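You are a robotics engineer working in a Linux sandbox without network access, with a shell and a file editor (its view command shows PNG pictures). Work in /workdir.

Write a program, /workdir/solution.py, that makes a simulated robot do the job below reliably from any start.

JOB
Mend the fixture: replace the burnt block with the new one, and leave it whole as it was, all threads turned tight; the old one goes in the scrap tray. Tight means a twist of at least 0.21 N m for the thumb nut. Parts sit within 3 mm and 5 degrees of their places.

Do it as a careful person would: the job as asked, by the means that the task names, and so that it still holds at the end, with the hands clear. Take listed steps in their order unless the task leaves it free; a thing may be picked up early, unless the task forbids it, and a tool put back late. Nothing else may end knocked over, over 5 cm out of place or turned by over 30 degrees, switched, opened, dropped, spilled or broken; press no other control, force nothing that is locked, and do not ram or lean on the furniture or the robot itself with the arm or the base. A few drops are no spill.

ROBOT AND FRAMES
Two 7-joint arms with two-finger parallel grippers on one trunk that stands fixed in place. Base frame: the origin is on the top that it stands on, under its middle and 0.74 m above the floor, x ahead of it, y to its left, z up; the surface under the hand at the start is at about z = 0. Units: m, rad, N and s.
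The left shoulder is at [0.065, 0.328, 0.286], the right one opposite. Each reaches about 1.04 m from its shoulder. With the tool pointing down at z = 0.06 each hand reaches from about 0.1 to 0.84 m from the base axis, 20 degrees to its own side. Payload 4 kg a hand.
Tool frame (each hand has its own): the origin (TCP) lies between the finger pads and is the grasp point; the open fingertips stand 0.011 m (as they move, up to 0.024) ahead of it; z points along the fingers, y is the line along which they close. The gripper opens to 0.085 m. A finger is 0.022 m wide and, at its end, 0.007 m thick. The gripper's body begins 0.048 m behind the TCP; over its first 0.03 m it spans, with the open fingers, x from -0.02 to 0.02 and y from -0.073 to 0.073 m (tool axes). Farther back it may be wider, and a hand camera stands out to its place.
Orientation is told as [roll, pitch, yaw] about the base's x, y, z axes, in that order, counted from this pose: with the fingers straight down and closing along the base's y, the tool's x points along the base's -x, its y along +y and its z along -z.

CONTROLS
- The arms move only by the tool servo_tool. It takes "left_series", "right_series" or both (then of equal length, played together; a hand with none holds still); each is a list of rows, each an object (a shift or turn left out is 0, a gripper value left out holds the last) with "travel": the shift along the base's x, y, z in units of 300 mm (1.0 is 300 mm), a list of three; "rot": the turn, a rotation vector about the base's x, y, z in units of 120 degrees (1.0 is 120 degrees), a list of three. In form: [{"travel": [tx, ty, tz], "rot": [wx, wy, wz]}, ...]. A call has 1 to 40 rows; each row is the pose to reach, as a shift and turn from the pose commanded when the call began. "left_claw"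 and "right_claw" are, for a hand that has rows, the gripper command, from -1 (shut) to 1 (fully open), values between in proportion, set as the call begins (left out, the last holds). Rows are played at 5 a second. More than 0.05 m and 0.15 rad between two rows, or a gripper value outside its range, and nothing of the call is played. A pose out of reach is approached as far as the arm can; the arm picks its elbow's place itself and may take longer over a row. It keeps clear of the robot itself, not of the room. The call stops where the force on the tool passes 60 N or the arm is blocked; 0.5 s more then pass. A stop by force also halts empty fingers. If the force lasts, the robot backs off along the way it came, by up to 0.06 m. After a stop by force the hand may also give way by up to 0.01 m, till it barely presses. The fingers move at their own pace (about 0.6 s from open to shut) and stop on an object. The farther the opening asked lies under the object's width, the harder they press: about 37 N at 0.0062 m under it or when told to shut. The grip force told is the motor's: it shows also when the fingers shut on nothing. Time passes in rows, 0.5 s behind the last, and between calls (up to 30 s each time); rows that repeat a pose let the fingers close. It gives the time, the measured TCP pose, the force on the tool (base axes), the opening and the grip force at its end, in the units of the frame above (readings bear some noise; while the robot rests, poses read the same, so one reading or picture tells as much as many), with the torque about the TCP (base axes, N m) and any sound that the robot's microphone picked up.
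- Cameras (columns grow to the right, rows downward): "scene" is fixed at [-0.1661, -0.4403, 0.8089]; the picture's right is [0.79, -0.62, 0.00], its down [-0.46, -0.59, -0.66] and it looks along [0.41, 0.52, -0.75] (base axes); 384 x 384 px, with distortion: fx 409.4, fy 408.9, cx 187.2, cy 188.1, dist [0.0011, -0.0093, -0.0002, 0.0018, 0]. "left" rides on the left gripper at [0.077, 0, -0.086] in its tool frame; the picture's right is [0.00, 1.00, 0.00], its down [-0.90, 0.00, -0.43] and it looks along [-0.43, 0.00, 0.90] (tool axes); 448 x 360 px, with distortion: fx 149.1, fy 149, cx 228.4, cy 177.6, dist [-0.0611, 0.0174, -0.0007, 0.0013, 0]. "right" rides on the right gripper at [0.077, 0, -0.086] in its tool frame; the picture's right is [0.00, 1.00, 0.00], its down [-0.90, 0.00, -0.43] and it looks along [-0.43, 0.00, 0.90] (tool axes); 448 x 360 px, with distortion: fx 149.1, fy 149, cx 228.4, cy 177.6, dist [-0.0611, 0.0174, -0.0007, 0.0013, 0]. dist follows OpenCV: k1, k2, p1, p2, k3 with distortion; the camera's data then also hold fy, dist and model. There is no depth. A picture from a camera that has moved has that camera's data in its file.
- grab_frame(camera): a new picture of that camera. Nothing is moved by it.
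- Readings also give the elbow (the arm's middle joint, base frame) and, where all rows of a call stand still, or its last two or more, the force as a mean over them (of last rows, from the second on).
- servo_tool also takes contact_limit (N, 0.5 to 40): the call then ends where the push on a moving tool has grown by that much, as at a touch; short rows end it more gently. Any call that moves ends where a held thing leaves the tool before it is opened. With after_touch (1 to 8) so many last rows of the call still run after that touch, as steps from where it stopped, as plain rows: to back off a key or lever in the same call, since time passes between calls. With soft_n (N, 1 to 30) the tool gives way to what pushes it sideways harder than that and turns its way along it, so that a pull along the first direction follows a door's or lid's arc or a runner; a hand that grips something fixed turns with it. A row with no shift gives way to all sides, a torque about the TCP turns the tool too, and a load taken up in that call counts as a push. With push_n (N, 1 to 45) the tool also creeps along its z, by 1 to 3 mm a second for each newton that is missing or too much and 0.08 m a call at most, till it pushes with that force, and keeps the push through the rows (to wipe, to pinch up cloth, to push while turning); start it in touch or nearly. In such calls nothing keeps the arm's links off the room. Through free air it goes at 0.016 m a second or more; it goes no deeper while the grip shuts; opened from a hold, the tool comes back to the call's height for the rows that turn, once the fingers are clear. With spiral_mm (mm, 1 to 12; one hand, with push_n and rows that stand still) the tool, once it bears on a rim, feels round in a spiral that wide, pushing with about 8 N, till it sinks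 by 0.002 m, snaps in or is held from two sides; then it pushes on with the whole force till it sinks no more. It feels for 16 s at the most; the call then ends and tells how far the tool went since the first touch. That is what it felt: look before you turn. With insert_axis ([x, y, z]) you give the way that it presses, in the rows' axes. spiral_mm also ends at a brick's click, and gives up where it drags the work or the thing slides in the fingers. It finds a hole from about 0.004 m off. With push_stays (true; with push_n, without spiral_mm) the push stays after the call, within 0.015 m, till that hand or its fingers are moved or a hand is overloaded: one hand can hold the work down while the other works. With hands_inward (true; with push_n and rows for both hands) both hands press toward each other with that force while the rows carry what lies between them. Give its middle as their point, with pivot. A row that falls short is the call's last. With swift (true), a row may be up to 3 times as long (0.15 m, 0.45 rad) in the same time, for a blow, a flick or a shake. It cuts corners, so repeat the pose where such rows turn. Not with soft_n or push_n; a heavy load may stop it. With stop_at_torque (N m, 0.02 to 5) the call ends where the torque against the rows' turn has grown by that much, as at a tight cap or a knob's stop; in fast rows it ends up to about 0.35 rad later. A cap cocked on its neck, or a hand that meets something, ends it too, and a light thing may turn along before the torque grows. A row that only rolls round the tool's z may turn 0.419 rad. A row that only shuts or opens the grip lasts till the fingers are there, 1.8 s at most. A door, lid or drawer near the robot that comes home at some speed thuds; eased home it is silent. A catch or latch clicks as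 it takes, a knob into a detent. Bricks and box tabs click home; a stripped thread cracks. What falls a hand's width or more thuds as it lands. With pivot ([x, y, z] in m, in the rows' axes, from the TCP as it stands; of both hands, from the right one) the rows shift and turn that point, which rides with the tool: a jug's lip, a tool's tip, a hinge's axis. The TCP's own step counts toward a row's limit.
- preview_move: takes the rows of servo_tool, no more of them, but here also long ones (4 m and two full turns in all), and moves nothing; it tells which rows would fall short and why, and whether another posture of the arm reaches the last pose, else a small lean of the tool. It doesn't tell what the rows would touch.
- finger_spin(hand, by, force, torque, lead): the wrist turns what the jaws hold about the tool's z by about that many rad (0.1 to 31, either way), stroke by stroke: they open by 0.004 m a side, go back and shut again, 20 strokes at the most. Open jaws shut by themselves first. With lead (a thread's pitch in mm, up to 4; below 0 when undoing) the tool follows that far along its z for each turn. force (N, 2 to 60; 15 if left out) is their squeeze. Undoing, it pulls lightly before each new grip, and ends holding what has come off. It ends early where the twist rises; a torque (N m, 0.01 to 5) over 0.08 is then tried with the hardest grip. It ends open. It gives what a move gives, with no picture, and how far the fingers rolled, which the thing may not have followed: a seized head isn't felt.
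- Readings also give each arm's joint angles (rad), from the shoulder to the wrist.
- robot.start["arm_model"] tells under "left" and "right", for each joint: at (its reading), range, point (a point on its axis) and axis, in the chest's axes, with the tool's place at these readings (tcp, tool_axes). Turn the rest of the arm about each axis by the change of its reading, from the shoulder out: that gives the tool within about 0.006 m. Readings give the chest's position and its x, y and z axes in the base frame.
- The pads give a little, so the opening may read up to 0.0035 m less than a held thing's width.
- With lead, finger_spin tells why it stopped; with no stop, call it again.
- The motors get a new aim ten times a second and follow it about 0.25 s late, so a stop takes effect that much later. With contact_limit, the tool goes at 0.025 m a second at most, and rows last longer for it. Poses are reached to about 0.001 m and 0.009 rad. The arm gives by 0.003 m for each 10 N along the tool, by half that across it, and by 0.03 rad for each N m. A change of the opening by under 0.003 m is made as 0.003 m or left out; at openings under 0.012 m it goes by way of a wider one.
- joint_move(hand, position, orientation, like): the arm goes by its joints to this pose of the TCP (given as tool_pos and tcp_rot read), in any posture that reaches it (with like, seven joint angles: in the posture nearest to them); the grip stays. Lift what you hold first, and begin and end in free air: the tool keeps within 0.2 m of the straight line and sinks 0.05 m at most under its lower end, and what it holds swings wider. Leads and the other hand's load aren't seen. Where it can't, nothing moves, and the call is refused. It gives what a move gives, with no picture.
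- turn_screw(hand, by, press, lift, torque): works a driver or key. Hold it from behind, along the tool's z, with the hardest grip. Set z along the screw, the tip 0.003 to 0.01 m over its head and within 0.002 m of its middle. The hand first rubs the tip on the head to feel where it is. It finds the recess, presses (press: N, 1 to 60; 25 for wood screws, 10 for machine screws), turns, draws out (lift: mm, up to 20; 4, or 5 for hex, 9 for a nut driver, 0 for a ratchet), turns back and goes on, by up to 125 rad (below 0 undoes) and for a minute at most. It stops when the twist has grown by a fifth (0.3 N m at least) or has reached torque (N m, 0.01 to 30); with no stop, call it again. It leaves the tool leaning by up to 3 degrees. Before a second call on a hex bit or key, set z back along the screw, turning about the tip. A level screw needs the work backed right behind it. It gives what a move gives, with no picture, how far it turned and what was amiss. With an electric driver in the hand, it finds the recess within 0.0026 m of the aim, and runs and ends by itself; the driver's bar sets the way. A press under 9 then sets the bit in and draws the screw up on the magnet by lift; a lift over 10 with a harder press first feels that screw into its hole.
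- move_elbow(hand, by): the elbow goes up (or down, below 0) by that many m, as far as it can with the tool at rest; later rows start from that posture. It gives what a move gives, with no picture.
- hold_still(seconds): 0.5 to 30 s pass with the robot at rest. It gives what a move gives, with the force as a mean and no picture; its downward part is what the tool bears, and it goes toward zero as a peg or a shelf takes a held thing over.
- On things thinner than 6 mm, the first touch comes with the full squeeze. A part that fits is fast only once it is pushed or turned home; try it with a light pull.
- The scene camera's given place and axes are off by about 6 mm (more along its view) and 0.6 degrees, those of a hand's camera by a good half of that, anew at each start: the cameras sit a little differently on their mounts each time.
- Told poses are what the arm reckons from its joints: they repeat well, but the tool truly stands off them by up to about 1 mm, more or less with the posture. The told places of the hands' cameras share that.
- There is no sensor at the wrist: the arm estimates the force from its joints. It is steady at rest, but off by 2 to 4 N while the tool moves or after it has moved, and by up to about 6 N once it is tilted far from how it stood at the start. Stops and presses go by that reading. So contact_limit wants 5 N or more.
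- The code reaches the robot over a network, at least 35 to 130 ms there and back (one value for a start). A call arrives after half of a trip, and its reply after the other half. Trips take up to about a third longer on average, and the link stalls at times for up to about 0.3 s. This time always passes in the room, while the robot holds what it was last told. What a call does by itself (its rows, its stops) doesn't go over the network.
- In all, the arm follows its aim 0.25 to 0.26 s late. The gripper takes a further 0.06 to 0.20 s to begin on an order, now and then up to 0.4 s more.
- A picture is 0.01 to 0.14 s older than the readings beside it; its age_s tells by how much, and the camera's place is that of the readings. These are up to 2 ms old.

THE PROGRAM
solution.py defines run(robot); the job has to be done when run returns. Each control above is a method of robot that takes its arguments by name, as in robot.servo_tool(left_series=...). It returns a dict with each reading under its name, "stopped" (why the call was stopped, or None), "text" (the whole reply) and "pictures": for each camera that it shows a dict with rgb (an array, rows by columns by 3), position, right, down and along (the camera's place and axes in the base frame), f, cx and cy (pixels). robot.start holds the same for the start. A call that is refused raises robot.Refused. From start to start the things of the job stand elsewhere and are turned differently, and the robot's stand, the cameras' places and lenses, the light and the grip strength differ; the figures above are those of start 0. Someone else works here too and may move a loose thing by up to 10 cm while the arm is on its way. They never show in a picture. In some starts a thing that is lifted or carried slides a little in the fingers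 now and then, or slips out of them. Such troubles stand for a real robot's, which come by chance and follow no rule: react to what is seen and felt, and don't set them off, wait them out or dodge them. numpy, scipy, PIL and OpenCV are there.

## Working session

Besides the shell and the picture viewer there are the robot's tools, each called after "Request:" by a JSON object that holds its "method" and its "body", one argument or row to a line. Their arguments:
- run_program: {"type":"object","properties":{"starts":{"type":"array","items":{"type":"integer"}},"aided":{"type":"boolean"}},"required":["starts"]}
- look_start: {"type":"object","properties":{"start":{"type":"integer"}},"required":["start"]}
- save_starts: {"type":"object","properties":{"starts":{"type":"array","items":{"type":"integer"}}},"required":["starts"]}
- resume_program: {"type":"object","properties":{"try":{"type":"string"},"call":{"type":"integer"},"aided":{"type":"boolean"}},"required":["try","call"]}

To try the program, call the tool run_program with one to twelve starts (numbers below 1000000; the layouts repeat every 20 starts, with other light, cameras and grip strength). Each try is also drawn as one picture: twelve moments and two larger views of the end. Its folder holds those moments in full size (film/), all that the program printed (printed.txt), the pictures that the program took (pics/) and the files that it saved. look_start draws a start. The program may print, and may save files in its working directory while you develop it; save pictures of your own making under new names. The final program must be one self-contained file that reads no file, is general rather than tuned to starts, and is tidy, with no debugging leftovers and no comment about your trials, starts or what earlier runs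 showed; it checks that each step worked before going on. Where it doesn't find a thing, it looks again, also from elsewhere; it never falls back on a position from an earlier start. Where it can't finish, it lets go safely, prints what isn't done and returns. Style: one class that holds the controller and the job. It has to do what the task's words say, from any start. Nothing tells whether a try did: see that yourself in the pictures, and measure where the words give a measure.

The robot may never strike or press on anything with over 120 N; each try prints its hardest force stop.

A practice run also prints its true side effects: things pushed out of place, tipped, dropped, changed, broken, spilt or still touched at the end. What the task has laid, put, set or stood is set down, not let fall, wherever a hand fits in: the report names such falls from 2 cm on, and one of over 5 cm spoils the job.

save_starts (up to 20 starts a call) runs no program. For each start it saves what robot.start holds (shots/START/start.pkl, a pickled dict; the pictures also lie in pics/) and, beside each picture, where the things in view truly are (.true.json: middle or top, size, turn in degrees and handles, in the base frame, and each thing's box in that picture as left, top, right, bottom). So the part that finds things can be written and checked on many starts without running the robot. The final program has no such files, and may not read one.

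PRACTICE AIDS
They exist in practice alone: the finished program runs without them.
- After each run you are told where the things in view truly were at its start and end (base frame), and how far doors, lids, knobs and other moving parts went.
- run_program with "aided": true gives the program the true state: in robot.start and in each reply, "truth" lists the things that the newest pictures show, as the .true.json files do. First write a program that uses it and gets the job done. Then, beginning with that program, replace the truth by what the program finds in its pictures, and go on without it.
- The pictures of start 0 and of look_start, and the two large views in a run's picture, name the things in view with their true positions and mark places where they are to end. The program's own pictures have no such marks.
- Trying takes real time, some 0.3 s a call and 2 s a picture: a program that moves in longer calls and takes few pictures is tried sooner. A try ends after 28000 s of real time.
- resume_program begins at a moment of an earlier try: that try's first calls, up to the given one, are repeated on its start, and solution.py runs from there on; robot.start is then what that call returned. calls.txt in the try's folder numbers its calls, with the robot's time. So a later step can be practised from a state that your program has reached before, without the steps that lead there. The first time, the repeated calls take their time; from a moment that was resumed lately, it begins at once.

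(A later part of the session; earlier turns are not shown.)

```bash
cd /workdir; sed -n 720,1080p src/mend.py
```

```text
        spread = (0.003, 0.0007, 0.0005, 0.005, 0.01, 0.01)
        fit = self.fit_part(part, [view], guess, spread, 2, view.tool)
        moved = (middle(part.kind, fit.pose) - middle(part.kind, guess)) @ view.tool[:3, :3]
        if fit.score < 0.45 or np.linalg.norm(moved) > 0.002:
            part.doubts += 1
            return part.doubts >= 3
        part.grip, part.doubts = frame((0.7 * moved[0], 0, 0)) @ part.grip, 0
        return True

    def carrying_pose(self, part, place, floor, yaw, lean=(0, 0), most=FAR_LEAN):
        """The tool pose that rests the held part on the floor, as nearly upright as this much tilt can turn it."""
        tilt = -tilt_of((tool_frame(np.r_[0, 0, 0, yaw, 0, 0]) @ part.grip)[:3, 2])
        pose = np.r_[0, 0, 0, yaw, lean + tilt * most / max(most, np.linalg.norm(tilt))]
        turned = tool_frame(pose) @ part.grip
        pose[:3] = (laid(part.kind, turned, place, floor) - turned)[:3, 3]
        if not part.square:
            pose[2] -= min(0, apply(tool_frame(pose), hand_points(part.width + 0.014))[:, 2].min() - 0.001)
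        return pose

    def yaw_for(self, part, along):
        """The tool's yaw at which the held part's length points this way."""
        return along - heading((tool_frame(np.zeros(6)) @ part.grip)[:, 0])

    def lay_aside(self, part):
        """Sets the held part down on a free spot of the mat, upright or turned toward that."""
        for attempt in range(5):
            options = []
            for cost, spot, yaws in self.free_spots(part):
                for yaw, most in product(yaws, (FAR_LEAN,) if part.square else (FAR_LEAN, LEAN, 0.01)):
                    pose = self.carrying_pose(part, spot, 0, yaw, most=most)
                    planned = tool_frame(pose) @ part.grip
                    askew = sum(np.linalg.norm(tilt_of(f[:3, 2])) for f in (planned, settled(part.kind, planned, 0)))
                    options.append((cost + 4 * askew + 200 * span(part.kind, planned)[0], pose, part.width))
            pose, _ = self.choose(options, f'lay the {part.name} aside')
            if not self.travel(pose):
                if not self.held:
                    return
            elif attempt == 4 or self.spot_is_free(part, tool_frame(pose) @ part.grip):
                return self.set_down(part, pose)
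        raise RuntimeError(f'the {part.name} could not be carried aside')

    def lay_in_tray(self, part):
        """Sets the held part down in the tray, leaning the hand where the tray is too near the shoulder."""
        if np.linalg.norm(self.aim[:2] - self.tray.pose[:2, 3]) > 0.06:
            self.find(self.tray)
        if not self.held:
            return
        options = []
        for x, turn, lean, aside in product((0, -0.02, 0.02), np.arange(12) * np.pi / 6, (0, 0.2, 0.35, 0.5),
                                            (0, -0.6, 0.6, -1.2, 1.2)):
            place = apply(self.tray.pose, (x, 0, 0))
            outward = heading(place - self.shoulder()) + aside
            pose = self.carrying_pose(part, place, 0.004, outward + turn, lean * direction(outward + np.pi / 2))
            options.append((2 * lean + 10 * abs(x), pose, part.width))
        pose, _ = self.choose(options, 'reach into the tray')
        if self.travel(pose):
            self.set_down(part, pose)
        elif self.held:
            self.lay_aside(part)

    def set_down(self, part, pose):
        """Lowers the held part till it bears, lets go and rises."""
        self.move(at_height(pose, min(self.aim[2], pose[2] + 0.05)))
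        self.lower(at_height(pose, min(self.aim[2], pose[2] + 0.01)), step=0.006)
        for depth in (PRESS, 2 * PRESS, 4 * PRESS):
            if not self.held or self.lag() > PRESS / 2 or not self.lower(at_height(pose, pose[2] - depth)):
                break
        self.release(part, pose, 'set down')

    def release(self, part, pose, state):
        """Lets go of the part, which rests where this tool pose was to bring it."""
        if self.held:
            planned = tool_frame(pose) @ part.grip
            part.pose = settled(part.kind, planned, span(part.kind, planned)[0] if part.square else 0)
            part.state, self.held = state, None
            self.play([at_height(self.aim, self.measured()[2] - 0.0005)], part.width + 0.014)
            if np.hypot(*pose[4:]) > 0.1:
                self.move(np.r_[apply(tool_frame(self.aim), (0, 0, -0.035)), self.aim[3:]], step=0.008, guard=8)
        self.rise()

    def mount(self, part):
        """Puts the held part on its studs or into its seat; one that has slid in the fingers is laid aside."""
        kind, seat = part.kind, self.seat_of(part)[:3, 3]
        floor = THREAD_START if kind is NUT else seat[2]
        yaws = ([self.yaw_at(seat) + k * np.pi / 6 for k in range(12)] if kind.is_round else
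                [self.yaw_for(part, heading(self.fixture[:, 0])) + k * np.pi for k in range(2)])
        pose, _ = self.choose(((0, self.carrying_pose(part, seat, floor, yaw), part.width) for yaw in yaws),
                              f'fit the {part.name}')
        stages = [pose[2] - floor + catch for catch in kind.catches]
        if self.travel(pose) and self.move(at_height(pose, stages[0] + 0.022)) and self.sits_true(part):
            pose = self.carrying_pose(part, seat, floor, pose[3])
            self.settle(at_height(pose, stages[0] + 0.008))
            if all(self.sink(part, z) for z in stages) and self.bed(pose[2]):
                return self.release(part, pose, 'bedded')
        if self.held:
            self.rise()
        if self.held:
            self.lay_aside(part)

    def sink(self, part, z):
        """Gets the held part past a height at which it can snag, feeling round for the way if it does."""
        for radii in ((0.0003, 0.0013), (0.0013, 0.0024), (0.0024, 0.0035), None):
            if not self.held:
                return False
            if self.lower(at_height(self.aim, z - PRESS)):
                return True
            if radii is None or self.measured()[2] > z + 0.004:
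                return False
            centre = at_height(self.aim, self.measured()[2] - 0.0024)
            share = np.linspace(0, 1, 25)
            spiral = np.tile(centre, (len(share), 1))
            spiral[:, :2] += (np.interp(share, (0, 1), radii) * direction(4 * np.pi * share)).T
            if not part.kind.is_round:
                spiral[:, 3] += 0.012 * np.sin(10 * np.pi * share)
            self.play([*spiral, centre])
            if self.lag() < 0.0012:
                self.move(np.r_[self.measured()[:2], self.aim[2:]])

    def bed(self, z):
        """Lowers the held part the rest of the way; tells whether it came to bear at the right height."""
        self.lower(at_height(self.aim, z - 0.002), step=0.005)
        return self.held is not None and self.measured()[2] < z + 0.0025

    # ------------------------------------------------------------ threads

    def reach_for_nut(self, nut, z, sense):
        """Sets the open fingers round a nut whose underside is at this height on its stud.

        Returns the stroke that the hand has room for in this sense of turning, or 0 if it cannot get there.
        """
        place = self.seat_of(nut, z + NUT.clear + fingertip(NUT.size[1]))[:3, 3]
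        yaws = self.neutral_yaw(place) + sense * np.linspace(-WRIST_SWING, WRIST_SWING, 33)
        heights = self.heights([nut])
        runs = groupby(yaws, lambda yaw: is_clear(np.r_[place, yaw, 0, 0], NUT.size[1], heights))
        widest = max((list(run) for has_room, run in runs if has_room), key=len, default=None)
        if widest:
            start = np.r_[place, widest[0], 0, 0]
            if self.travel(start, 0.042) and self.lower(start, step=0.006):
                return widest[-1] - widest[0]
        return 0

    def comes_loose(self):
        """Pulls lightly on the gripped nut; tells whether it follows."""
        start, z = self.aim, self.measured()[2]
        self.move(at_height(start, start[2] + 0.004))
        follows = self.measured()[2] > z + 0.0028
        if not follows:
            self.move(start)
        return follows

    def unscrew(self, nut):
        """Turns the nut back stroke by stroke; tells whether it ends holding it."""
        to_go = max(THREAD_START - nut.pose[2, 3], 0)
        stroke = self.reach_for_nut(nut, THREAD_START - to_go, 1)
        start, turns = self.aim, 0
        while stroke and turns < 2 * THREAD_TURNS and self.close_on(NUT.size[1]):
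            turns += stroke / (2 * np.pi)
            rise = min(turns * PITCH, to_go + 0.001)
            self.move(start + [0, 0, rise, stroke, 0, 0])
            if rise > to_go + 0.0005:
                nut.pose = self.seat_of(nut, THREAD_START)
                self.take_hold(nut, NUT.size[1])
                if self.comes_loose():
                    return True
                self.held = None
            self.open_to(0.042)
            self.move(start + [0, 0, rise, 0, 0, 0])
        self.open_to(0.042)
        return False

    def screw_on(self, nut):
        """Runs the nut down its stud with a light grip, then tightens it; tells whether it is tight and home."""
        stroke = self.reach_for_nut(nut, THREAD_START, -1)
        if not stroke:
            return False
        start, free_turns = self.aim, THREAD_TURNS - 0.75
        count = int(np.ceil(free_turns * 2 * np.pi / -stroke - 0.01))
        for drop in np.linspace(0, free_turns * PITCH, count + 1)[1:]:
            gripped = self.close_on(NUT.size[1], 0.005)
            if gripped:
                self.move(start - [0, 0, drop + 0.001, free_turns * 2 * np.pi / count, 0, 0])
            self.open_to(0.042)
            if not gripped:
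                return False
            self.move(start - [0, 0, drop, 0, 0, 0])
        proofs = 0
        for _ in range(5):
            self.move(at_height(start, max(self.aim[2], start[2] - THREAD_TURNS * PITCH)))
            self.reading = self.robot.finger_spin(hand=self.hand, by=12, lead=PITCH * 1000, force=40 if proofs else 15,
                                                  torque=TIGHTENING_TORQUE)
            self.aim = self.measured()
            proofs = proofs + 1 if 'torque' in (self.reading['stopped'] or '') else 0
            if proofs == 2:
                break
        nut.pose = self.seat_of(nut)
        self.open_to(0.044)
        self.find(nut)
        return proofs == 2 and self.is_seated(nut)

    # ------------------------------------------------------------ finding things

    def look(self):
        """A view from the hand's camera, placed by the same readings as the hand's moves are."""
        picture, bracket = self.robot.grab_frame(camera=self.hand)['pictures'][self.hand], self.brackets[self.hand]
        tool = camera_frame(picture) @ np.linalg.inv(bracket)
        tool[:3, 3] = self.measured()[:3]
        view = make_view(picture, tool @ bracket, tool, self.gap())
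        place_camera(view, view.told @ self.camera_error)
        if self.fixture is not None:
            self.note_mat(view)
        return view

    def note_mat(self, view):
        mat = cv2.erode(view.colours['mat'] * view.open, brush(3))
        self.mat_seen |= (from_above(view, mat, 0) > 0.8) & WORK_AREA

    def find_fixture(self):
        """Looks over the table with all cameras, then measures the likeliest place from near by."""
        for hand in SIDES:
            self.hand = hand
            self.move(at_height(self.aim, CLEAR_HEIGHT))
        views = []
        for x, y, twist in ((0.25, 0.24, 0), (0.34, 0.18, 1.2), (0.3, 0.3, -1.2)):
            for hand in sorted(SIDES, key=lambda hand: self.aims[hand][1] * SIDES[hand]):
                self.hand = hand
                self.move(np.array([x, y * SIDES[hand], CLEAR_HEIGHT, twist * SIDES[hand] - np.pi, 0, 0]))
                views.append(self.look())
            picture = self.robot.grab_frame(camera='scene')['pictures']['scene']
            views.append(make_view(picture, camera_frame(picture)))
            guess = self.guess_fixture(views)
            working, idle = ('right', 'left') if guess[1, 3] > 0 else ('left', 'right')
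            self.hand = idle
            place = (0.25, 0.62 * SIDES[idle], CLEAR_HEIGHT + 0.03)
            self.move(np.r_[place, self.neutral_yaw(place), 0, 0])
            self.hand = working
            self.good_posture = self.aim, self.reading[working + '_joint angles']
            if self.measure_fixture(guess):
                return
            self.move(at_height(self.aim, CLEAR_HEIGHT))
        raise RuntimeError('the fixture is not to be seen')

    @staticmethod
    def guess_fixture(views):
        """The place where something of the base's size stands on the mat, with brass over both studs."""
        def seen(colour, z):
            return np.max([from_above(view, view.colours[colour] * view.open, z) for view in views], 0)

        mat, red, brass = seen('mat', 0.005), seen('red', 0.02), cv2.dilate(seen('brass', 0.09), brush(5))
        offsets = np.stack(np.meshgrid(np.arange(-56, 57), np.arange(-56, 57)), -1) * CELL
        best = (-np.inf, None)
        for yaw in np.arange(36) * np.pi / 36:
            local = np.abs(offsets @ frame(turn=(0, 0, yaw))[:2, :2])
            outside = (local - BASE_SIZE / 2).max(-1)
            inner, rim = outside < 0, (outside > 0) & (outside < 0.02)
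            nuts = np.linalg.norm(local - (STUDS[1], 0), axis=-1) < 0.014
            score = sum(cv2.filter2D(layer, -1, (mask / mask.sum()).astype(np.float32))
                        for layer, mask in ((mat, rim), (-mat - red, inner), (brass * 0.5, nuts)))
            if score.max() > best[0]:
                best = (score.max(), frame((*MAP.reshape(-1, 2)[score.argmax()], 0), (0, 0, yaw)))
        return best[1]

    def measure_fixture(self, guess):
        """Fits the fixture's place and the camera's seat on the hand together, to views from all round."""
        whole = BASE + [solid for part in self.stack[1:] for solid in shifted(part.kind.solids, part.seat)]
        views = []
        rounds = ([(0, OVERVIEW_HEIGHT, 0)], [(0, 0.2, twist) for twist in (0, 2.2, -2.2)],
                  [(STUDS[0], TRAVEL_HEIGHT, twist) for twist in (-2.1, 0, 2.1)]
                  + [(STUDS[1], TRAVEL_HEIGHT, twist) for twist in (2.1, 0, -2.1)])
        for search, vantages in zip((9, 7, 0), rounds):
            for along, z, twist in vantages:
                place = self.off_posts(apply(guess, (along, 0, z)))
                if self.travel(np.r_[place, self.neutral_yaw(place) + twist, 0, 0]):
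                    views.append(self.look())
            x, support = fit_edges(views, whole, lambda v: guess @ frame((v[0], v[1], 0), (0, 0, v[2])),
                                   [0.01, 0.01, 0.1] + [0.004] * 3 + [0.008] * 3, search,
                                   camera_of=lambda v, view: view.told @ self.camera_error @ frame(v[3:6], v[6:]))
            if support.mean() < GOOD_FIT:
                self.camera_error = np.eye(4)
                return False
            guess = guess @ frame((x[0], x[1], 0), (0, 0, x[2]))
            self.camera_error = self.camera_error @ frame(x[3:6], x[6:])
        self.fixture = guess
        for part in self.stack:
            part.pose = self.seat_of(part)
        for view in views:
            self.note_mat(view)
        return True

    def survey_table(self):
        """Maps the free mat from above, and finds the tray and the new block on it."""
        views = [self.overview(number) for number in range(3)]
        for part in (self.tray, self.new):
            self.search(part, self.fixture[:3, 3], views[:2])

    def overview(self, number):
        """Looks down from high up, from another place for each number."""
        x, y, twist = ((0.24, -0.1, 0), (0.3, 0.08, -0.6), (0.4, 0.1, 0.6), (0.3, 0.0, 2.2),
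                       (0.24, -0.2, -2.0))[number % 5]
        place = (x, y * SIDES[self.hand], OVERVIEW_HEIGHT)
        self.travel(np.r_[place, self.neutral_yaw(place) + twist * SIDES[self.hand], 0, 0])
        return self.look()

    def find(self, part):
        """Looks at the part's last known place, and searches for it if it is not there."""
        place = middle(part.kind, part.pose)
        self.go_to_see(place, 0)
        view = self.look()
        if not self.confirm(part, view):
            self.search(part, place, [view])
        elif (part.misses or part.state == 'lost') and not self.is_seated(part):
            self.examine(part, middle(part.kind, part.pose), part.misses % 2)

    def search(self, part, near, views):
        """Examines the likeliest patches of the part's colour; then looks over the table anew, and farther."""
        for number in range(6):
            within = np.inf if part.pose is None else 0.2 + 0.08 * number
            places = self.patches(part, near, within, views or [self.overview(number - 1)])
            if any(self.examine(part, place, number) for place in places[:2 + number // 2]):
                return
            views = []
        raise RuntimeError(f'the {part.name} is not to be seen')

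    def examine(self, part, place, number):
        """Looks at the place from three sides; tells whether the part is there. Later rounds ask less."""
        views = [self.look() for turn in (0, 1.6, -3.2) if self.go_to_see(place, turn * (-1) ** number)]
        fit = self.detect(part, views, place) if len(views) > 1 else None
        if fit and fit.score > part.kind.sure - 0.03 * number:
            part.pose = righted(part.kind, fit.pose)
            return True
        return False

    def go_to_see(self, place, turn):
        """Brings the camera over the place; with a turn, it looks from another side."""
        self.rise()
        if not turn and np.linalg.norm(self.aim[:2] - place[:2]) < 0.03 and self.aim[2] < 0.2 \
                and np.linalg.norm(self.aim[4:]) < 0.3:
            return True
        shifts = [(0, 0)] + [far * direction(k * np.pi / 4) for far in (0.06, 0.12) for k in range(8)]
        options, obstacles = [], self.obstacles()
        for k, shift, z in product(range(-3, 5), shifts, (TRAVEL_HEIGHT, 0.2, 0.26)):
            pose = np.r_[place[:2] + shift, z, self.yaw_at(place) + turn + k * np.pi / 4, 0, 0]
            x, y, depth = apply(np.linalg.inv(tool_frame(pose) @ self.brackets[self.hand]), place)
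            if abs(x) < 0.7 * depth and -0.6 * depth < y < 0.08 * depth and crowding(pose, 0.04, obstacles) < 0.1:
                options.append((0.3 * abs(k) * bool(turn) + 5 * np.hypot(*shift) + 8 * z, pose, 0.04))
        try:
            return self.travel(self.choose(options, 'look')[0])
        except RuntimeError:
            return False

    def things(self, without=()):
        """Solids and frames of all that is known to be there."""
        parts = [p for p in (*self.stack, self.new, self.tray)
                 if p.pose is not None and not any(p is other for other in without)]
        return [(BASE, self.fixture)] + [(p.kind.solids, self.held_pose() if p is self.held else p.pose)
                                         for p in parts]

    def fit_part(self, part, views, guess, spread, search, axes=np.eye(4)):
        """Fits the part from a guess, within a spread of shifts and turns in these axes.

        The fit's score tells how well edges and colour agree, its weight how much of the pictures it explains.
        """
```

```bash
cd /workdir; sed -n 1080,1423p src/mend.py
```

```text
        """
        kind, others = part.kind, self.things([part])
        pivot = axes.copy()
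        pivot[:3, 3] = middle(kind, guess)
        local = np.linalg.inv(pivot) @ guess
        with_sides = kind is SLEEVE or kind is not TRAY and len(views) > 1 or guess[2, 2] < 0.9
        x, support = fit_edges(views, kind.solids, lambda v: pivot @ frame(v[:3], v[3:]) @ local, spread, search,
                               others, with_sides)
        pose = pivot @ frame(x[:3], x[3:]) @ local
        above = [hull for hull in hulls_of(others) if hull[:, 2].min() > middle(kind, pose)[2]]
        shows_pad = kind is BAR and pose[2, 2] < -0.5
        body, colour = hulls_of([(kind.solids, pose)])[int(shows_pad)], 'red' if shows_pad else kind.colour
        areas = np.array([silhouette(view, [body]) * view.open * (1 - silhouette(view, above)) for view in views])
        coloured = (areas * [view.colours[colour] for view in views]).sum() / (areas.sum() + 10)
        likely = ramp(coloured, 0.08, 0.3) * (span(kind, pose)[0] > -0.004)
        return Record(pose=pose, score=likely * support.mean(), weight=likely * (support - 0.2).sum())

    def seats_near(self, part, pose):
        """The frames that the part can have on its studs or in its seat, if this one is over them.

        A part that was felt to go all the way down has passed the heights at which it can snag.
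        """
        if part is self.tray or np.linalg.norm((pose - self.seat_of(part))[:2, 3]) > 0.012:
            return []
        catches = () if part.state == 'bedded' else part.kind.catches
        return [self.seat_of(part, z) for z in (part.seat[2], *(THREAD_START,) * (part.kind is NUT), *catches)]

    def confirm(self, part, view):
        """Tells whether the view shows the part as it was last known, on its studs, or the other side up."""
        kind, seats, best = part.kind, self.seats_near(part, part.pose), 0
        other_side_up = settled(kind, overturned(kind, part.pose), span(kind, part.pose)[0])
        for guess in (part.pose, *(seats or [other_side_up] * (kind is NUT or kind is PLATE))):
            fit = self.fit_part(part, [view], guess, AT_REST, 1 if seats else 4)
            is_near = np.linalg.norm((fit.pose - guess)[:3, 3]) < (0.0025 if seats else 0.012)
            if is_near and fit.score > GOOD_FIT and fit.score * fit.weight > 1.3 * best:
                part.pose, best = fit.pose, fit.score * fit.weight
        return best > 0

    def detect(self, part, views, place):
        """The best fit of the part near the place, of all the ways that it can lie."""
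        def side_up(fit):
            return tuple(np.round(0.72 * fit.pose[2, :3]))

        def weight(fit):
            corners = apply(fit.pose, np.concatenate([solid.corners for solid in kind.solids]))
            is_borne = (corners[:, 2] - near_heights[cells(corners)]).min() < 0.012
            return fit.weight * is_borne

        def at_rest(pose):
            top = heights[cells(middle(kind, pose))] + 0.001
            return self.seats_near(part, pose) + [settled(kind, pose, floor) for floor in FLOORS if floor < top]

        kind, rng = part.kind, np.random.default_rng(0)
        rewards, ground = [self.reward(part, view) for view in views], self.ground(part, 0.01)
        heights = self.heights([part])
        near_heights = cv2.dilate(heights, brush(int(kind.size[0] / CELL)))
        turns = [frame(turn=(0, 0, quarters * np.pi / 2)) @ frame(turn=rest)
                 for rest in kind.rests for quarters in range(2 if rest in (UPRIGHT, OVERTURNED) else 4)]
        guesses = [frame(place - middle(kind, turned)) @ turned for turned in turns]
        guesses += [cover(views, rewards, ground, kind, guess) for guess in guesses]
        fits = [self.fit_part(part, views, settled(kind, guess, 0), AT_REST, 3) for guess in guesses]
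        for _ in range(4):
            fits += [self.fit_part(part, views, guess, ANYHOW, 2) for guess in guesses]
            fits = [max(alike, key=weight) for _, alike in groupby(sorted(fits, key=side_up), key=side_up)]
            fits = sorted(fits, key=weight, reverse=True)[:3]
            guesses = [jogged(kind, fit.pose, *rng.normal(size=(2, 3)) * [[0.003], [0.2]]) for fit in fits * 3]
            guesses += [settled(kind, fit.pose, span(kind, fit.pose)[0]) for fit in fits]
            guesses += [overturned(kind, fits[0].pose)]
        resting = [self.fit_part(part, views, guess, AT_REST, 2) for fit in fits for guess in at_rest(fit.pose)
                   if abs(middle(kind, guess)[2] - middle(kind, fit.pose)[2]) < 0.006]
        return max([fit for fit in resting if weight(fit) > 0.85 * weight(fits[0])] or fits, key=weight)

    def reward(self, part, view):
        """Above 0 where the view has a small patch of the part's colour that nothing known explains."""
        rivals = ('brass',) if part.kind.colour in ('brass', 'brown') else ('pale', 'red', 'pale and red')
        unlike = [other for other in (*self.stack, self.new, self.tray) if other.kind.colour not in rivals]
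        known = silhouette(view, hulls_of(self.things([part, *unlike]))[1:])
        coloured = view.colours[part.kind.colour]
        reward = (2 * coloured - 1 - cv2.blur(coloured, (61, 61))) * (1 - cv2.dilate(known, brush(3))) * view.open
        return cv2.GaussianBlur(reward, (0, 0), 1)

    def ground(self, part, margin):
        """A map of where the part can lie: on mat that has been seen, on known things, or this far beside them."""
        heights = self.heights([])
        distances = distance_from((self.mat_seen | (heights > 0)) & (heights < 0.095))
        off_column = np.linalg.norm(MAP - self.shoulder()[:2], axis=-1) > 0.1
        return (distances < margin + part.kind.size[1] * (part.pose is None)) & off_column & WORK_AREA

    def patches(self, part, near, within, views):
        """Places of the part's colour with an open way from the fixture, the clearest and nearest first."""
        def has_open_way(place):
            way = np.linspace(self.fixture[:2, 3], place, int(np.linalg.norm(place - self.fixture[:2, 3]) / CELL))
            blocked = obstacles[cells(way)] * (np.linalg.norm(way - place, axis=1) > width * (part.pose is None))
            return blocked.sum() * CELL < 0.05

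        level, width, obstacles = 0.02, part.kind.size[1], self.obstacles()
        seen = np.max([from_above(view, np.maximum(self.reward(part, view), 0), level) for view in views], 0)
        fine, broad = (cv2.GaussianBlur(seen, (0, 0), size * width / CELL) for size in (0.3, 0.9))
        strength = (fine - broad) * self.ground(part, 0.02) * (np.linalg.norm(MAP - near[:2], axis=-1) < within)
        peaks = (strength > 0.08) & (strength == cv2.dilate(strength, brush(int(part.kind.size[0] / CELL) + 8)))
        places = MAP[peaks]
        order = np.argsort(np.linalg.norm(places - near[:2], axis=1) - strength[peaks])
        return [np.r_[place, level] for place in places[order] if has_open_way(place)]

    # ------------------------------------------------------------ room to work in

    def heights(self, without):
        """A map of the heights of all known things, and of the robot's posts."""
        heights = np.zeros(MAP.shape[:2], np.float32)
        posts = (POSTS, np.diag([1, -SIDES[self.hand], 1, 1]))
        for hull in sorted(hulls_of([posts, *self.things(without)]), key=lambda hull: hull[:, 2].max()):
            outline = cv2.convexHull(np.round((hull[:, :2] - MAP_CORNER) / CELL * 16).astype(np.int32))
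            cv2.fillConvexPoly(heights, outline, float(hull[:, 2].max()), shift=4)
        return heights

    def obstacles(self):
        """A map of what is neither mat nor known, and too broad to be a lead; it may be tall."""
        known = distance_from(self.heights([self.held]) > 0) < 0.025
        return cv2.morphologyEx((~self.mat_seen & ~known).astype(np.uint8), cv2.MORPH_OPEN, brush(13))

    def free_spots(self, part):
        """Spots of bare mat near the fixture that leave room for the hand: cost, place and the tool's yaws."""
        heights = self.heights([part])
        used = ~self.mat_seen | (heights > 0)
        for hull in self.taken_spots:
            used[cells(hull)] = True
        bare, room = distance_from(used), distance_from(self.obstacles())
        places = MAP[::4, ::4].reshape(-1, 2)
        reach = np.linalg.norm(places - self.shoulder()[:2], axis=1)
        places = places[(reach > 0.28) & (reach < 0.6) & (places[:, 0] > 0)]
        way = np.min([room[cells(places + share * (self.fixture[:2, 3] - places))] for share in (0, 0.25, 0.5)], 0)
        common = (np.linalg.norm(places - self.fixture[:2, 3], axis=1) + 6 * np.maximum(0, 0.11 - room[cells(places)])
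                  + 6 * np.maximum(0, 0.07 - way) + 6 * np.linalg.norm(self.off_posts(places, 0.05) - places, axis=1)
                  + 6 * np.maximum(0, 0.09 - distance_from(heights > 0.04)[cells(places)]))
        length, width = part.kind.size[:2]
        for along in heading(self.fixture[:, 0]) + np.arange(1 if length < 0.1 else 4) * np.pi / 4:
            ends = [places + k * direction(along) * (length - width) / 2 for k in np.linspace(-1, 1, 5)]
            margin = np.min([bare[cells(end)] for end in ends], 0) - width / 2
            costs = np.where(margin > 0.012, common + 12 * np.maximum(0, 0.035 - margin), np.inf)
            yaws = self.yaw_for(part, along) + np.arange(0, 2 * np.pi, np.pi / 4 if length < 0.1 else np.pi)
            for _ in range(6):
                if np.isfinite(costs.min()):
                    spot = places[costs.argmin()]
                    yield 4 * costs.min(), spot, yaws
                    costs[np.linalg.norm(places - spot, axis=1) < 0.03] = np.inf

    def spot_is_free(self, part, pose):
        """Looks whether the mat is still bare where the held part is to lie."""
        view = self.look()
        footprint = np.zeros(MAP.shape[:2], np.uint8)
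        corners = np.concatenate(hulls_of([(part.kind.solids, pose)]))
        cv2.fillConvexPoly(footprint, cv2.convexHull(np.stack(cells(corners)[::-1], 1).astype(np.int32)), 1)
        shown = view.open * (1 - cv2.dilate(silhouette(view, hulls_of(self.things())), brush(15)))
        covered = (from_above(view, shown * (1 - view.colours['mat']), 0) > 0.7) & (distance_from(footprint) < 0.008)
        if covered.sum() > 6:
            self.taken_spots.append(MAP[covered | (footprint > 0)])
        return covered.sum() <= 6

    def off_posts(self, places, spare=0.0):
        """Moves places or poses away from the robot's posts till the hand can turn freely there."""
        places = np.array(places, float)
        for (x, y), radius in ROUND_POSTS:
            away = places[..., :2] - (x, -y * SIDES[self.hand])
            places[..., :2] += away * np.maximum(0, (radius + spare) / np.linalg.norm(away, axis=-1)[..., None] - 1)
        return places

    def choose(self, options, purpose, target=None):
        """Of (cost, pose, width in the fingers), the best at which the hand is clear and that the arm reaches."""
        heights, obstacles = self.heights([target, self.held]), self.obstacles()
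        round_studs = np.maximum(heights, cv2.dilate(heights * (np.abs(heights - 0.065) < 0.03), brush(27)))
        room, ranked = distance_from(obstacles), []
        for cost, pose, width in options:
            wrist, lean = apply(tool_frame(pose), (0, 0, -WRIST_BEHIND_TCP)), np.hypot(*pose[4:])
            twist = wrap(pose[3] - self.neutral_yaw(pose))
            pose[3] = self.neutral_yaw(pose) + twist
            if (abs(twist) < WRIST_SWING + 0.1 - 0.9 * lean and self.suits_arm(pose[:3], wrist)
                    and is_clear(pose, width, round_studs if lean > 0.3 else heights)):
                effort = 0.1 * abs(twist) + 0.1 * abs(pose[3] - self.aim[3])
                risk = 20 * crowding(pose, width, obstacles) + 50 * lean * max(0, 0.1 - room[cells(wrist)])
                ranked.append((cost + effort + risk, pose, width))
        for _, pose, width in sorted(ranked, key=lambda option: option[0])[:30]:
            if self.can_reach(pose):
                return pose, width
        raise RuntimeError(f'there is no room to {purpose}')

    # ------------------------------------------------------------ the arm

    @property
    def aim(self):
        """The pose that the hand in use was last told to take."""
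        return self.aims[self.hand]

    @aim.setter
    def aim(self, pose):
        self.aims[self.hand] = np.array(pose, float)

    def shoulder(self):
        return SHOULDER * (1, SIDES[self.hand], 1)

    def neutral_yaw(self, place):
        """The tool's yaw at this place with the wrist in the middle of its range."""
        return heading(place[:2] - self.shoulder()[:2]) - np.pi

    def yaw_at(self, place):
        """The tool's yaw at this place with the wrist as it is."""
        return self.neutral_yaw(place) + self.aim[3] - self.neutral_yaw(self.aim)

    def suits_arm(self, tcp, wrist):
        """Tells whether the arm has the wrist in easy reach, and bent enough that it cannot flip over."""
        arm, hand = wrist - self.shoulder(), tcp - wrist
        reach = np.linalg.norm(arm)
        if not 0.25 < reach < 0.73:
            return False
        forearm = np.arccos(-arm[2] / reach) - np.arccos((FOREARM ** 2 + reach ** 2 - UPPER_ARM ** 2)
                                                         / (2 * FOREARM * reach))
        return forearm - np.arctan2(hand[:2] @ direction(heading(arm)), -hand[2]) > 0.08

    def gap(self):
        return self.reading[self.hand + '_finger_gap']

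    def measured(self):
        turn = Rotation.from_euler('xyz', self.reading[self.hand + '_tcp_rot']).as_rotvec()
        pose = tool_pose(frame(self.reading[self.hand + '_tool_pos'], turn) @ tool_frame(np.zeros(6)))
        wound = self.neutral_yaw(pose) + self.wrist_angle()
        pose[3] = wound + wrap(pose[3] - wound)
        return pose

    def wrist_angle(self):
        return -SIDES[self.hand] * self.reading[self.hand + '_joint angles'][6]

    def regain_posture(self):
        """A far lean can leave the arm twisted, so that the wrist runs out of turn; this sets it right, high up."""
        self.rise()
        self.move(self.off_posts(np.r_[self.aim[:4], 0, 0]) if np.hypot(*self.aim[4:]) > 0.01 else self.aim)
        if abs(self.aim[3] - self.neutral_yaw(self.aim) - self.wrist_angle()) > 1.3:
            pose, angles = self.good_posture
            self.travel(pose)
            for lean in (0, 0.5, 1):
                tilt = Rotation.from_rotvec((*lean * direction(self.neutral_yaw(pose) + np.pi / 2), 0))
                turn = (tilt * Rotation.from_rotvec((0, 0, pose[3]))).as_euler('xyz')
                with suppress(self.robot.Refused):
                    self.reading = self.robot.joint_move(hand=self.hand, position=pose[:3].tolist(),
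                                                         orientation=turn.tolist(), like=list(angles))
                    break
            self.aim = self.measured()
            self.move(np.r_[self.aim[:4], 0, 0])

    def lag(self):
        """How far the tool stands above its aim, as it does when it bears on something."""
        return self.measured()[2] - self.aim[2]

    def rows(self, poses):
        start, rows, last = tool_frame(self.aim)[:3, :3], [], np.zeros(3)
        for pose in poses:
            turn = Rotation.from_matrix(tool_frame(pose)[:3, :3] @ start.T).as_rotvec()
            axis = turn if np.linalg.norm(turn) > 1e-6 else last
            full_turn = axis * 2 * np.pi / max(np.linalg.norm(axis), 1e-9)
            last = min((turn + k * full_turn for k in (0, -1, 1)), key=lambda v: np.linalg.norm(v - last))
            rows.append({'travel': ((pose[:3] - self.aim[:3]) / 0.3).tolist(),
                         'rot': (last / np.radians(120)).tolist()})
        return {self.hand + '_series': rows}

    def route(self, pose):
        """Waypoints from here to over the pose, clear of the fixture and round the robot's posts."""
        start, over = (at_height(end, max(end[2], TRAVEL_HEIGHT)) for end in (self.aim, pose))
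        way = np.linspace(start, over, 5)
        way[1:, 2] = way[:, 2].max()
        return [start, *self.off_posts(way), way[-1], over] if np.abs(over - start).max() > 0.02 else [start, over]

    def can_reach(self, pose):
        return 'every row is in reach' in self.robot.preview_move(**self.rows([*self.route(pose), pose]))['text']

    def play(self, poses, gap=None, guard=None):
        """Runs the tool through the poses; tells whether it got to the last with what it held."""
        order, held = self.rows(poses), self.held
        if gap is not None:
            order[self.hand + '_claw'] = float(np.clip(gap / 0.085 * 2 - 1, -1, 1))
        if guard:
            order['contact_limit'] = guard
        self.reading = self.robot.servo_tool(**order)
        arrived = not self.reading['stopped'] and 'out of reach' not in self.reading['text']
        self.aim = poses[-1] if arrived else self.measured()
        if held and self.gap() < held.width - 0.005:
            self.note_loss(held)
        return arrived and self.held is held

    def move(self, *goals, gap=None, step=0.045, guard=None):
        """Moves the tool straight from goal to goal; tells whether it got to the last."""
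        path = []
        for start, goal in zip((self.aim, *goals), goals):
            shift, turn = np.linalg.norm((goal - start)[:3]), abs(goal[3] - start[3])
            only_rolls = shift < 0.004 and np.abs(np.r_[(goal - start)[:2], goal[4:], start[4:]]).max() < 1e-6
            turn = turn / 0.4 if only_rolls else (turn + np.linalg.norm((goal - start)[4:])) / 0.14
            path += list(np.linspace(start, goal, int(np.ceil(max(shift / step, turn) - 1e-5)) + 1)[1:])
        if not path:
            return gap is None or self.play([self.aim], gap)
        pieces = np.array_split(path, len(path) // 39 + 1)
        return all(self.play([*piece, piece[-1]], gap, guard) for piece in pieces)

    def rise(self):
        if self.aim[2] < TRAVEL_HEIGHT - 0.002:
            self.move(at_height(self.aim, TRAVEL_HEIGHT), step=0.03)

    def travel(self, pose, gap=None):
        """Goes to stand over the pose, and makes up for what the arm has lost on the way."""
        self.rise()
        route = self.route(pose)
        if not self.move(*route, gap=gap):
            return False
        error = self.measured() - self.aim
        if np.abs(error[:3]).max() > 0.0012:
            self.aim += 0.75 * error
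        return self.move(route[-1])

    def settle(self, pose):
        """Goes to the pose and takes out what the arm falls short by."""
        self.move(pose, step=0.006, guard=8)
        self.aim = self.measured()
        self.move(pose)

    def lower(self, pose, step=0.003):
        """Lowers the tool gently to this pose; tells whether it got there without bearing on anything."""
        held = self.held
        for _ in range(4):
            if self.move(pose, step=step, guard=8):
                return self.lag() < PRESS / 2
            if self.held is not held:
                return False
            self.move(at_height(self.aim, self.aim[2] - 0.0024))
            if self.lag() > 0.0012 or np.hypot(*(self.measured() - self.aim)[4:]) > 0.015:
                return False
        return False

    def open_to(self, gap):
        self.play([self.aim], gap)

    def close_on(self, width, squeeze=0.0075):
        """Shuts the fingers; tells whether they stopped on something this wide."""
        self.play([self.aim], width - squeeze)
        return width - min(squeeze - 0.001, 0.005) < self.gap() < width + 0.004


def run(robot):
    Mender(robot).run()
```

```bash
cd /workdir; cat dev/off.py; cat dev/build.sh; cat dev/hooks.py; cat dev/t_room.py; ls runs | tail -20; cat dev/ed.py; cat dev/ev.sh; cat dev/sum.py
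```

```text
import sys,pickle,glob,time,json; sys.path.insert(0,'/workdir/src')
import mend
from mend import *
np.set_printoptions(precision=2,suppress=True,linewidth=200)
class Run:
    def __init__(s,name):
        s.name=name; s.L=pickle.load(open(f'/workdir/runs/{name}/looks.pkl','rb'))
        fs=sorted(glob.glob(f'/workdir/runs/{name}/pics/*.png'))[3:]; s.files=[fs[l['n']] for l in s.L]
        s.start=int(name.split('start')[1])
    def state(s,i):
        l=s.L[i]; m=Mender(Record(start=pickle.load(open(f'/workdir/shots/{s.start%20}/start.pkl','rb'))))
        pic=dict(l['pic'],rgb=cv2.imread(s.files[i])[...,::-1].copy())
        v=make_view(pic,l['told'],l['tool'],l['gap'])
        if l['tool'] is not None:
            m.hand=l['cam']; m.aim=l['aim']; place_camera(v,v.told@l['error']); m.brackets[m.hand]=np.linalg.inv(l['tool'])@v.told
        m.fixture=l['fixture']; m.camera_error=l['error']; m.mat_seen=np.unpackbits(l['mat']).reshape(MAP.shape[:2])>0
        m.parts=[*m.stack,m.new,m.tray]
        for p,(pose,grip,width,held) in zip(m.parts,l['parts']):
            p.pose,p.grip,p.width=pose,grip,width
            if held: m.held=p
        return m,v,l
def sheet(ims,cols,out='/tmp/m.png'):
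    ims=[np.dstack([i]*3) if i.ndim==2 else i for i in ims]; ims=[np.clip(i,0,255).astype(np.uint8) for i in ims]
    ims=ims+[np.zeros_like(ims[0])]*(-len(ims)%cols)
    cv2.imwrite(out,np.vstack([np.hstack(ims[i:i+cols]) for i in range(0,len(ims),cols)])[...,::-1])
def maps(m):
    im=np.zeros(MAP.shape[:2]+(3,)); im[m.mat_seen]=(0,110,60); im[m.obstacles()>0]=(150,150,150); H=m.heights([m.held]); im[H>0]=np.c_[H[H>0]*2000+70,H[H>0]*0+70,H[H>0]*0+200]
    for t in m.taken_spots: im[cells(t)]=(255,0,0)
    im[cells((0,0))]=255
    return np.ascontiguousarray(im.transpose(1,0,2)[::-1,::-1])
def overlay(v,items,centre=None,half=60,sc=3):
    pts=[visible_edges(v,s,T,(),True)[1] for s,T in items]
    if centre is None: centre=np.concatenate(pts).mean(0)
    M=np.array([[sc,0,(half-centre[0])*sc],[0,sc,(half-centre[1])*sc]],float)
    out=cv2.warpAffine(np.clip(v.image,0,255).astype(np.uint8),M,(int(2*half*sc),)*2,flags=cv2.INTER_CUBIC)
    for u in pts:
        for q in u@M[:,:2].T+M[:,2]: out[np.clip(int(round(q[1])),0,out.shape[0]-1),np.clip(int(round(q[0])),0,out.shape[1]-1)]=(255,0,255)
    return out
#!/bin/bash
cd /workdir; cat src/mend.py dev/hooks.py $@ > solution.py; python -c "import solution" && wc -l src/mend.py


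# ======== development logging (not part of the final program) ========
import pickle, time, copy, traceback
NAMES = {'sleeve': 'white sleeve'}
def f1(a, k=1000, d=1): return '[' + ' '.join(f'{x*k:.{d}f}' for x in np.ravel(a)) + ']'
class Dev(Mender):
    def __init__(self, robot):
        self.out = open('out.txt', 'w'); self.looks = []; self.truth = []; self.t0 = time.time(); self.depth = 0; self.grabs = 0
        super().__init__(robot)
        grab = robot.grab_frame
        class R:
            def __getattr__(s, k): return getattr(robot, k)
            def grab_frame(s, **kw):
                r = grab(**kw); self.grabs += 1; self.truth = r.get('truth') or []; self.pic = r['pictures'][kw['camera']]; return r
            def preview_move(s, **kw):
                r = robot.preview_move(**kw)
                if 'every row is in reach' not in r['text']: self.say('preview', r['text'][:150].replace('\n', ' '))
                return r
            def joint_move(s, **kw):
                r = robot.joint_move(**kw); self.say('JOINT MOVE', f1(r[self.hand + '_joint angles'], 1, 1), self.extra(r)); return r
            def finger_spin(s, **kw):
                r = robot.finger_spin(**kw); self.say('SPIN', r['fingers rolled'], r['stopped'], r[self.hand + '_tool_pos'], self.extra(r)); return r
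        self.robot = R()
    def say(self, *a): print(f"{self.reading['time']:6.1f}", ' ' * self.depth, *a, file=self.out, flush=True)
    def extra(self, r): return [l for l in r['text'].split('\n') if not l.startswith(('left_', 'right_', 'chest', 'time', 'fingers rolled', 'strokes', 'stopped', 'stops so far')) and 'allow a turn' not in l and 'head pan' not in l] or ''
    def play(self, poses, gap=None, guard=None):
        ok = super().play(poses, gap, guard); r, h = self.reading, self.hand
        m = self.measured()
        self.say('.', len(poses), 'to', f1(poses[-1][:3]), f1(poses[-1][3:], 1, 2), 'err', f1(m[:3] - poses[-1][:3]), f1(m[3:] - poses[-1][3:], 1000, 0), 'F', f1(r[h + '_contact_force'], 1, 0), 'gap', f1(self.gap()),
                 'q', f1(r[h + '_joint angles'], 1, 1), 'el', round(r[h + '_elbow'][2], 2), ('STOP ' + str(r['stopped'])) if not ok else '', self.extra(r))
        return ok
    def look(self, camera=None):
        v = super().look()
        parts = [*self.stack, self.new, self.tray]
        self.looks.append(dict(cam=camera or self.hand, pic={k: x for k, x in self.pic.items() if k != 'rgb'}, tool=v.tool, told=v.told, gap=v.gap, n=self.grabs - 1, truth=self.truth, aim=self.aim.copy(), fixture=self.fixture, error=self.camera_error,
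                               parts=[(p.pose, p.grip, p.width, p is self.held) for p in parts], time=self.reading['time'], doing=getattr(self, 'doing', None), mat=np.packbits(self.mat_seen)))
        self.say('LOOK', len(self.looks) - 1)
        return v
    def true_error(self, part, pose):
        ts = [t for t in self.truth if t['name'] == NAMES.get(part.name, part.name) and 'centre' in t]
        if not ts: return 'no truth'
        pts = apply(pose, np.concatenate([s.corners for s in part.kind.solids])); c = (pts.min(0) + pts.max(0)) / 2
        t = min(ts, key=lambda t: np.linalg.norm(c - t['centre']))
        return f"E {f1(c - t['centre'])} yaw {np.degrees(wrap(heading(pose[:, 0]) - np.radians(t['yaw']), np.pi)) * (not part.kind.is_round):.1f} tilt {np.degrees(np.arccos(min(1, abs(pose[2, 2])))):.0f}/{t['tilt']}"
    def fit_part(self, part, views, guess, *a, **k):
        fit = super().fit_part(part, views, guess, *a, **k)
        if not self.batch: self.say('fit', part.name, f'{fit.score:.2f}', 'at', f1(fit.pose[:3, 3]), 'moved', f1((fit.pose - guess)[:3, 3]), self.true_error(part, fit.pose))
        return fit
    batch = False
    def detect(self, part, views, place):
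        self.batch = True
        fit = super().detect(part, views, place)
        self.batch = False
        self.say('DETECT', part.name, f'{fit.score:.2f}', 'place', f1(place), 'at', f1(middle(part.kind, fit.pose)), 'up', f1(fit.pose[:3, 2], 1, 2), self.true_error(part, fit.pose))
        return fit
    def take_hold(self, part, width):
        super().take_hold(part, width)
        if not part.square: self.say('NOT SQUARE', part.name, 'width', width, 'up in tool', f1(part.grip[:3, 2], 1, 2), 'at', f1(part.grip[:3, 3]))
    def measure_fixture(self, guess):
        self.say('guess', f1(guess[:2, 3]), round(np.degrees(heading(guess[:, 0])), 1))
        ok = super().measure_fixture(guess)
        if ok: self.say('FIXTURE', f1(self.fixture[:2, 3]), round(np.degrees(heading(self.fixture[:, 0])), 2), 'cam', f1(self.camera_error[:3, 3]), f1(np.degrees(cv2.Rodrigues(self.camera_error[:3, :3])[0]), 1, 2), self.true_error(self.bar, self.bar.pose))
        return ok
def traced(name):
    inner = getattr(Dev, name)
    def outer(self, *a, **k):
        part = a[0] if a and hasattr(a[0], 'name') else None
        if part is not None: self.doing = (name, [p is part for p in (*self.stack, self.new, self.tray)].index(True))
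        self.say('>', name, part.name if part is not None else ''); self.depth += 1
        try: r = inner(self, *a, **k)
        finally: self.depth -= 1
        if isinstance(r, (bool, np.bool_)) and not r: self.say('<', name, 'FALSE')
        return r
    setattr(Dev, name, outer)
for _n in 'take_off scrap put_on inspect withdraw pick lay_aside lay_in_tray set_down mount sink bed sits_true spot_is_free unscrew screw_on comes_loose find search overview survey_table grasp make_room examine'.split(): traced(_n)
def run(robot):
    d = Dev(robot)
    try: d.run()
    except Exception:
        d.say('CRASH', traceback.format_exc()); print(traceback.format_exc()[-600:])
    d.say('END real', round(time.time() - d.t0))
    pickle.dump(d.looks, open('looks.pkl', 'wb'))
import os; os.environ['OMP_NUM_THREADS']=os.environ['OPENBLAS_NUM_THREADS']='1'
import sys; sys.path.insert(0,'/workdir/dev')
from off import *
from multiprocessing import Pool
cv2.setNumThreads(1)
RUNS=[Run(f'037_start{s}') for s in (170,171,172,173,175,177)]
BASES=[R.state(max(i for i,l in enumerate(R.L) if l['doing'] and l['doing'][1]==7))[0] for R in RUNS]
def one(seed):
    rng=np.random.default_rng(seed); m=BASES[seed%len(BASES)]; m.can_reach=lambda pose: True; m.held=None; m.rng=np.random.default_rng(0)
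    order=[m.new,*m.stack[1:]]; k=(seed//len(BASES))%7; part=order[k]; kind=part.kind
    for j,p in enumerate(order): p.pose=m.seat_of(p) if j<k else None; p.grip=None
    H=m.heights([part])
    while True:
        rest=kind.rests[rng.integers(len(kind.rests))]; turned=frame(turn=(0,0,rng.uniform(0,7)))@frame(turn=rest)
        place=apply(m.fixture,(rng.uniform(-.13,.13),rng.uniform(-.09,.09),0)); pose=laid(kind,turned,place,0)
        c=np.concatenate([s.corners for s in kind.solids[:1]]); pts=apply(pose,np.concatenate([(a*c[:,None]+(1-a)*c).reshape(-1,3) for a in (.1,.2,.3,.4,.5)]))
        floor=H[cells(pts)].max()
        if floor<0.04 and H[cells(place)]>floor-0.003: break
    part.pose=righted(kind,laid(kind,turned,place,floor)); part.misses=1
    m.aim=np.r_[place[:2],0.145,m.neutral_yaw(place)+rng.uniform(-2,2),0,0]
    t=time.time()
    try: m.choose(m.grasps(part),'x',part); ok=True
    except RuntimeError: ok=False
    why=''
    if not ok:
        def feasible():
            try: m.choose(m.grasps(part),'x',part); return True
            except RuntimeError: return False
        for p in order:
            if p is not part: p.pose=None
        why='dig' if feasible() else ''
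        if not why:
            keep=list(mend.POSTS); mend.POSTS[:]=[]; why='post' if feasible() else ''; mend.POSTS[:]=keep
        if not why:
            m.suits_arm=lambda *a: True; why='arm' if feasible() else 'stud'; del m.suits_arm
    return k,ok,np.round(apply(np.linalg.inv(m.fixture),place)[:2]*1000).astype(int).tolist(),round(float(floor)*1000),kind.rests.index(rest),f'{seed}{why}',time.time()-t,why,np.round(place[:2]*1000).astype(int).tolist()
if __name__=='__main__':
    out=Pool(2).map(one,range(int(sys.argv[1])),8)
    for k,name in enumerate('block plate sleeve0 sleeve1 bar nut0 nut1'.split()):
        o=[x for x in out if x[0]==k]; bad=[x for x in o if not x[1]]
        print(name,len(bad),'of',len(o),' '.join(f'{x[2][0]},{x[2][1]}z{x[3]}r{x[4]}#{x[5]}' for x in bad[:int(sys.argv[2])]))
    from collections import Counter; print(Counter(x[7] for x in out)); print([x[8] for x in out if x[7]=='post'])
    print('time',np.mean([x[6] for x in out]),max(x[6] for x in out))
038_start184
038_start187
038_start191
038_start197
039_start197
040_start197
041_start197
042_start197
043_start210
043_start211
043_start212
043_start213
043_start214
043_start215
043_start216
043_start217
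043_start218
043_start219
044_start213
044_start217
import sys
def edit(path, *pairs):
    s=open(path).read()
    for a,b in pairs:
        if isinstance(a,tuple):
            assert s.count(a[0])==1,('start',s.count(a[0]),a[0]); i=s.index(a[0]); j=s.index(a[1],i+1); s=s[:i]+b+s[j:]
        else:
            assert s.count(a)==1,(s.count(a),a); s=s.replace(a,b)
    open(path,'w').write(s)
#!/bin/bash
# events without the moves
grep -v "^ *[0-9.]* *\. " /workdir/runs/$1/out.txt | grep -v "LOOK\|> find\|> set_down\|> spot_is" | sed 's/  */ /g' | cut -c1-${2:-130}
#!/usr/bin/env python
# one-screen summary of runs: odd events and insertion statistics
import sys,re,glob
for d in sorted(sum([glob.glob(f'/workdir/runs/{a}*') for a in sys.argv[1:]],[])):
    try: L=open(d+'/out.txt').read().split('\n')
    except FileNotFoundError: print(d,'no log'); continue
    print('==',d.split('/')[-1], open(d+'/printed.txt').read().strip()[:110], '|', L[-2].strip())
    ins=[]; cur=None; spins=[]; odd=[]
    for l in L:
        s=' '.join(l.split())
        if 'FIXTURE' in s: print('  ',s[:130])
        if '> mount' in s: cur=[s.split('> mount ')[1].split()[-1],0,'']; ins.append(cur)
        if cur and re.search(r'\. 26 to',s) and 'gap' in s and prev_sink: cur[1]+=1
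        if '>' in s.split()[1:2]: prev_sink='> sink' in s
        if 'SPIN' in s: spins.append(s.split()[2]+('T' if 'torque' in s else '?'))
        if 'FALSE' in s and not any(k in s for k in ('comes_loose','detect')): odd.append(s.replace(' FALSE','').replace('< ',''))
        if 'out of reach' in s: odd.append(s.split()[0]+' REACH')
        if 'leant' in s: odd.append(s.split()[0]+' '+s[s.index('leant')-18:][:60])
        if 'CRASH' in s: odd.append('CRASH')
        if 'SLIP' in s: odd.append(' '.join(s.split()[:4]))
        if '60 N' in s or 'blocked' in s: odd.append(s.split()[0]+' HIT')
        if 'DETECT' in s and float(s.split()[0])>130: odd.append(re.sub(r'place .* E ','',s).replace('DETECT ',''))
        m=re.search(r"\[['\"](.*)",s)
        if m and 'head pan' not in s and 'out of reach' not in s and 'leant' not in s: odd.append(s.split()[0]+' '+m.group(1)[:70])
    print('   mounts',' '.join(f'{n}:{k}' for n,k,_ in ins),'| spins',' '.join(spins),'| picks',sum('> pick' in l for l in L),'overviews',sum('> overview' in l for l in L))
    if odd: print('   odd:','; '.join(odd)[:900])
```

```bash
cd /workdir; ls runs/044_start217 runs/044_start217/film; head -c 3000 runs/044_start217/printed.txt; grep -n "other arm" -r runs/044_start217/out.txt | head -5
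```

```text
runs/044_start217:
calls.txt
film
film.png
looks.pkl
out.txt
pics
printed.txt
solution.py

runs/044_start217/film:
00_0s.png
01_14s.png
02_34s.png
03_54s.png
04_77s.png
05_99s.png
06_112s.png
07_140s.png
08_174s.png
09_209s.png
10_246s.png
11_288s.png
Stopped: the thumb nut could not be brought to its place. Not done: take off a thumb nut; take off a bridge bar; take off a sleeve; take off a sleeve; take off a nest plate; put the burnt block in the tray; fit a new block; fit a nest plate; fit a sleeve; fit a sleeve; fit a bridge bar; fit a thumb nut; fit a thumb nut; check the finished job
132: 219.2     . 9 to [195.1 -290.2 101.5] [-4.95 0.00 0.00] err [0.8 0.6 43.2] [-1 2 -4] F [3 -0 0] gap [40.8] q [1.3 0.9 -0.2 0.9 0.2 1.3 0.4] el 0.54 STOP None ['left hand out of reach, approached as far as the arm can: row 1 (row 1: the arm would meet the other arm; short by 0.005 m and 0.0 rad)']
148: 225.2     . 9 to [195.1 -290.2 101.5] [-4.95 0.00 0.00] err [0.2 0.3 44.9] [-1 -2 5] F [3 -0 -0] gap [40.8] q [1.3 0.9 -0.2 0.9 0.2 1.3 0.4] el 0.54 STOP None ['left hand out of reach, approached as far as the arm can: row 1 (row 1: the arm would meet the other arm; short by 0.005 m and 0.0 rad)']
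164: 230.3     . 9 to [195.1 -290.2 101.5] [-4.95 0.00 0.00] err [0.0 0.2 46.0] [-1 -2 5] F [2 -1 -0] gap [40.8] q [1.3 0.9 -0.2 0.9 0.2 1.3 0.4] el 0.54 STOP None ['left hand out of reach, approached as far as the arm can: row 1 (row 1: the arm would meet the other arm; short by 0.005 m and 0.0 rad)']
179: 235.2     . 9 to [195.1 -290.2 101.5] [-4.95 0.00 0.00] err [0.0 0.2 46.0] [-1 -2 5] F [2 -1 -0] gap [40.8] q [1.3 0.9 -0.2 0.9 0.2 1.3 0.4] el 0.54 STOP None ['left hand out of reach, approached as far as the arm can: row 1 (row 1: the arm would meet the other arm; short by 0.005 m and 0.0 rad)']
194: 240.2     . 9 to [195.1 -290.2 101.5] [-4.95 0.00 0.00] err [0.0 0.2 46.0] [-1 -2 5] F [2 -1 -1] gap [40.8] q [1.3 0.9 -0.2 0.9 0.2 1.3 0.4] el 0.54 STOP None ['left hand out of reach, approached as far as the arm can: row 1 (row 1: the arm would meet the other arm; short by 0.005 m and 0.0 rad)']
```

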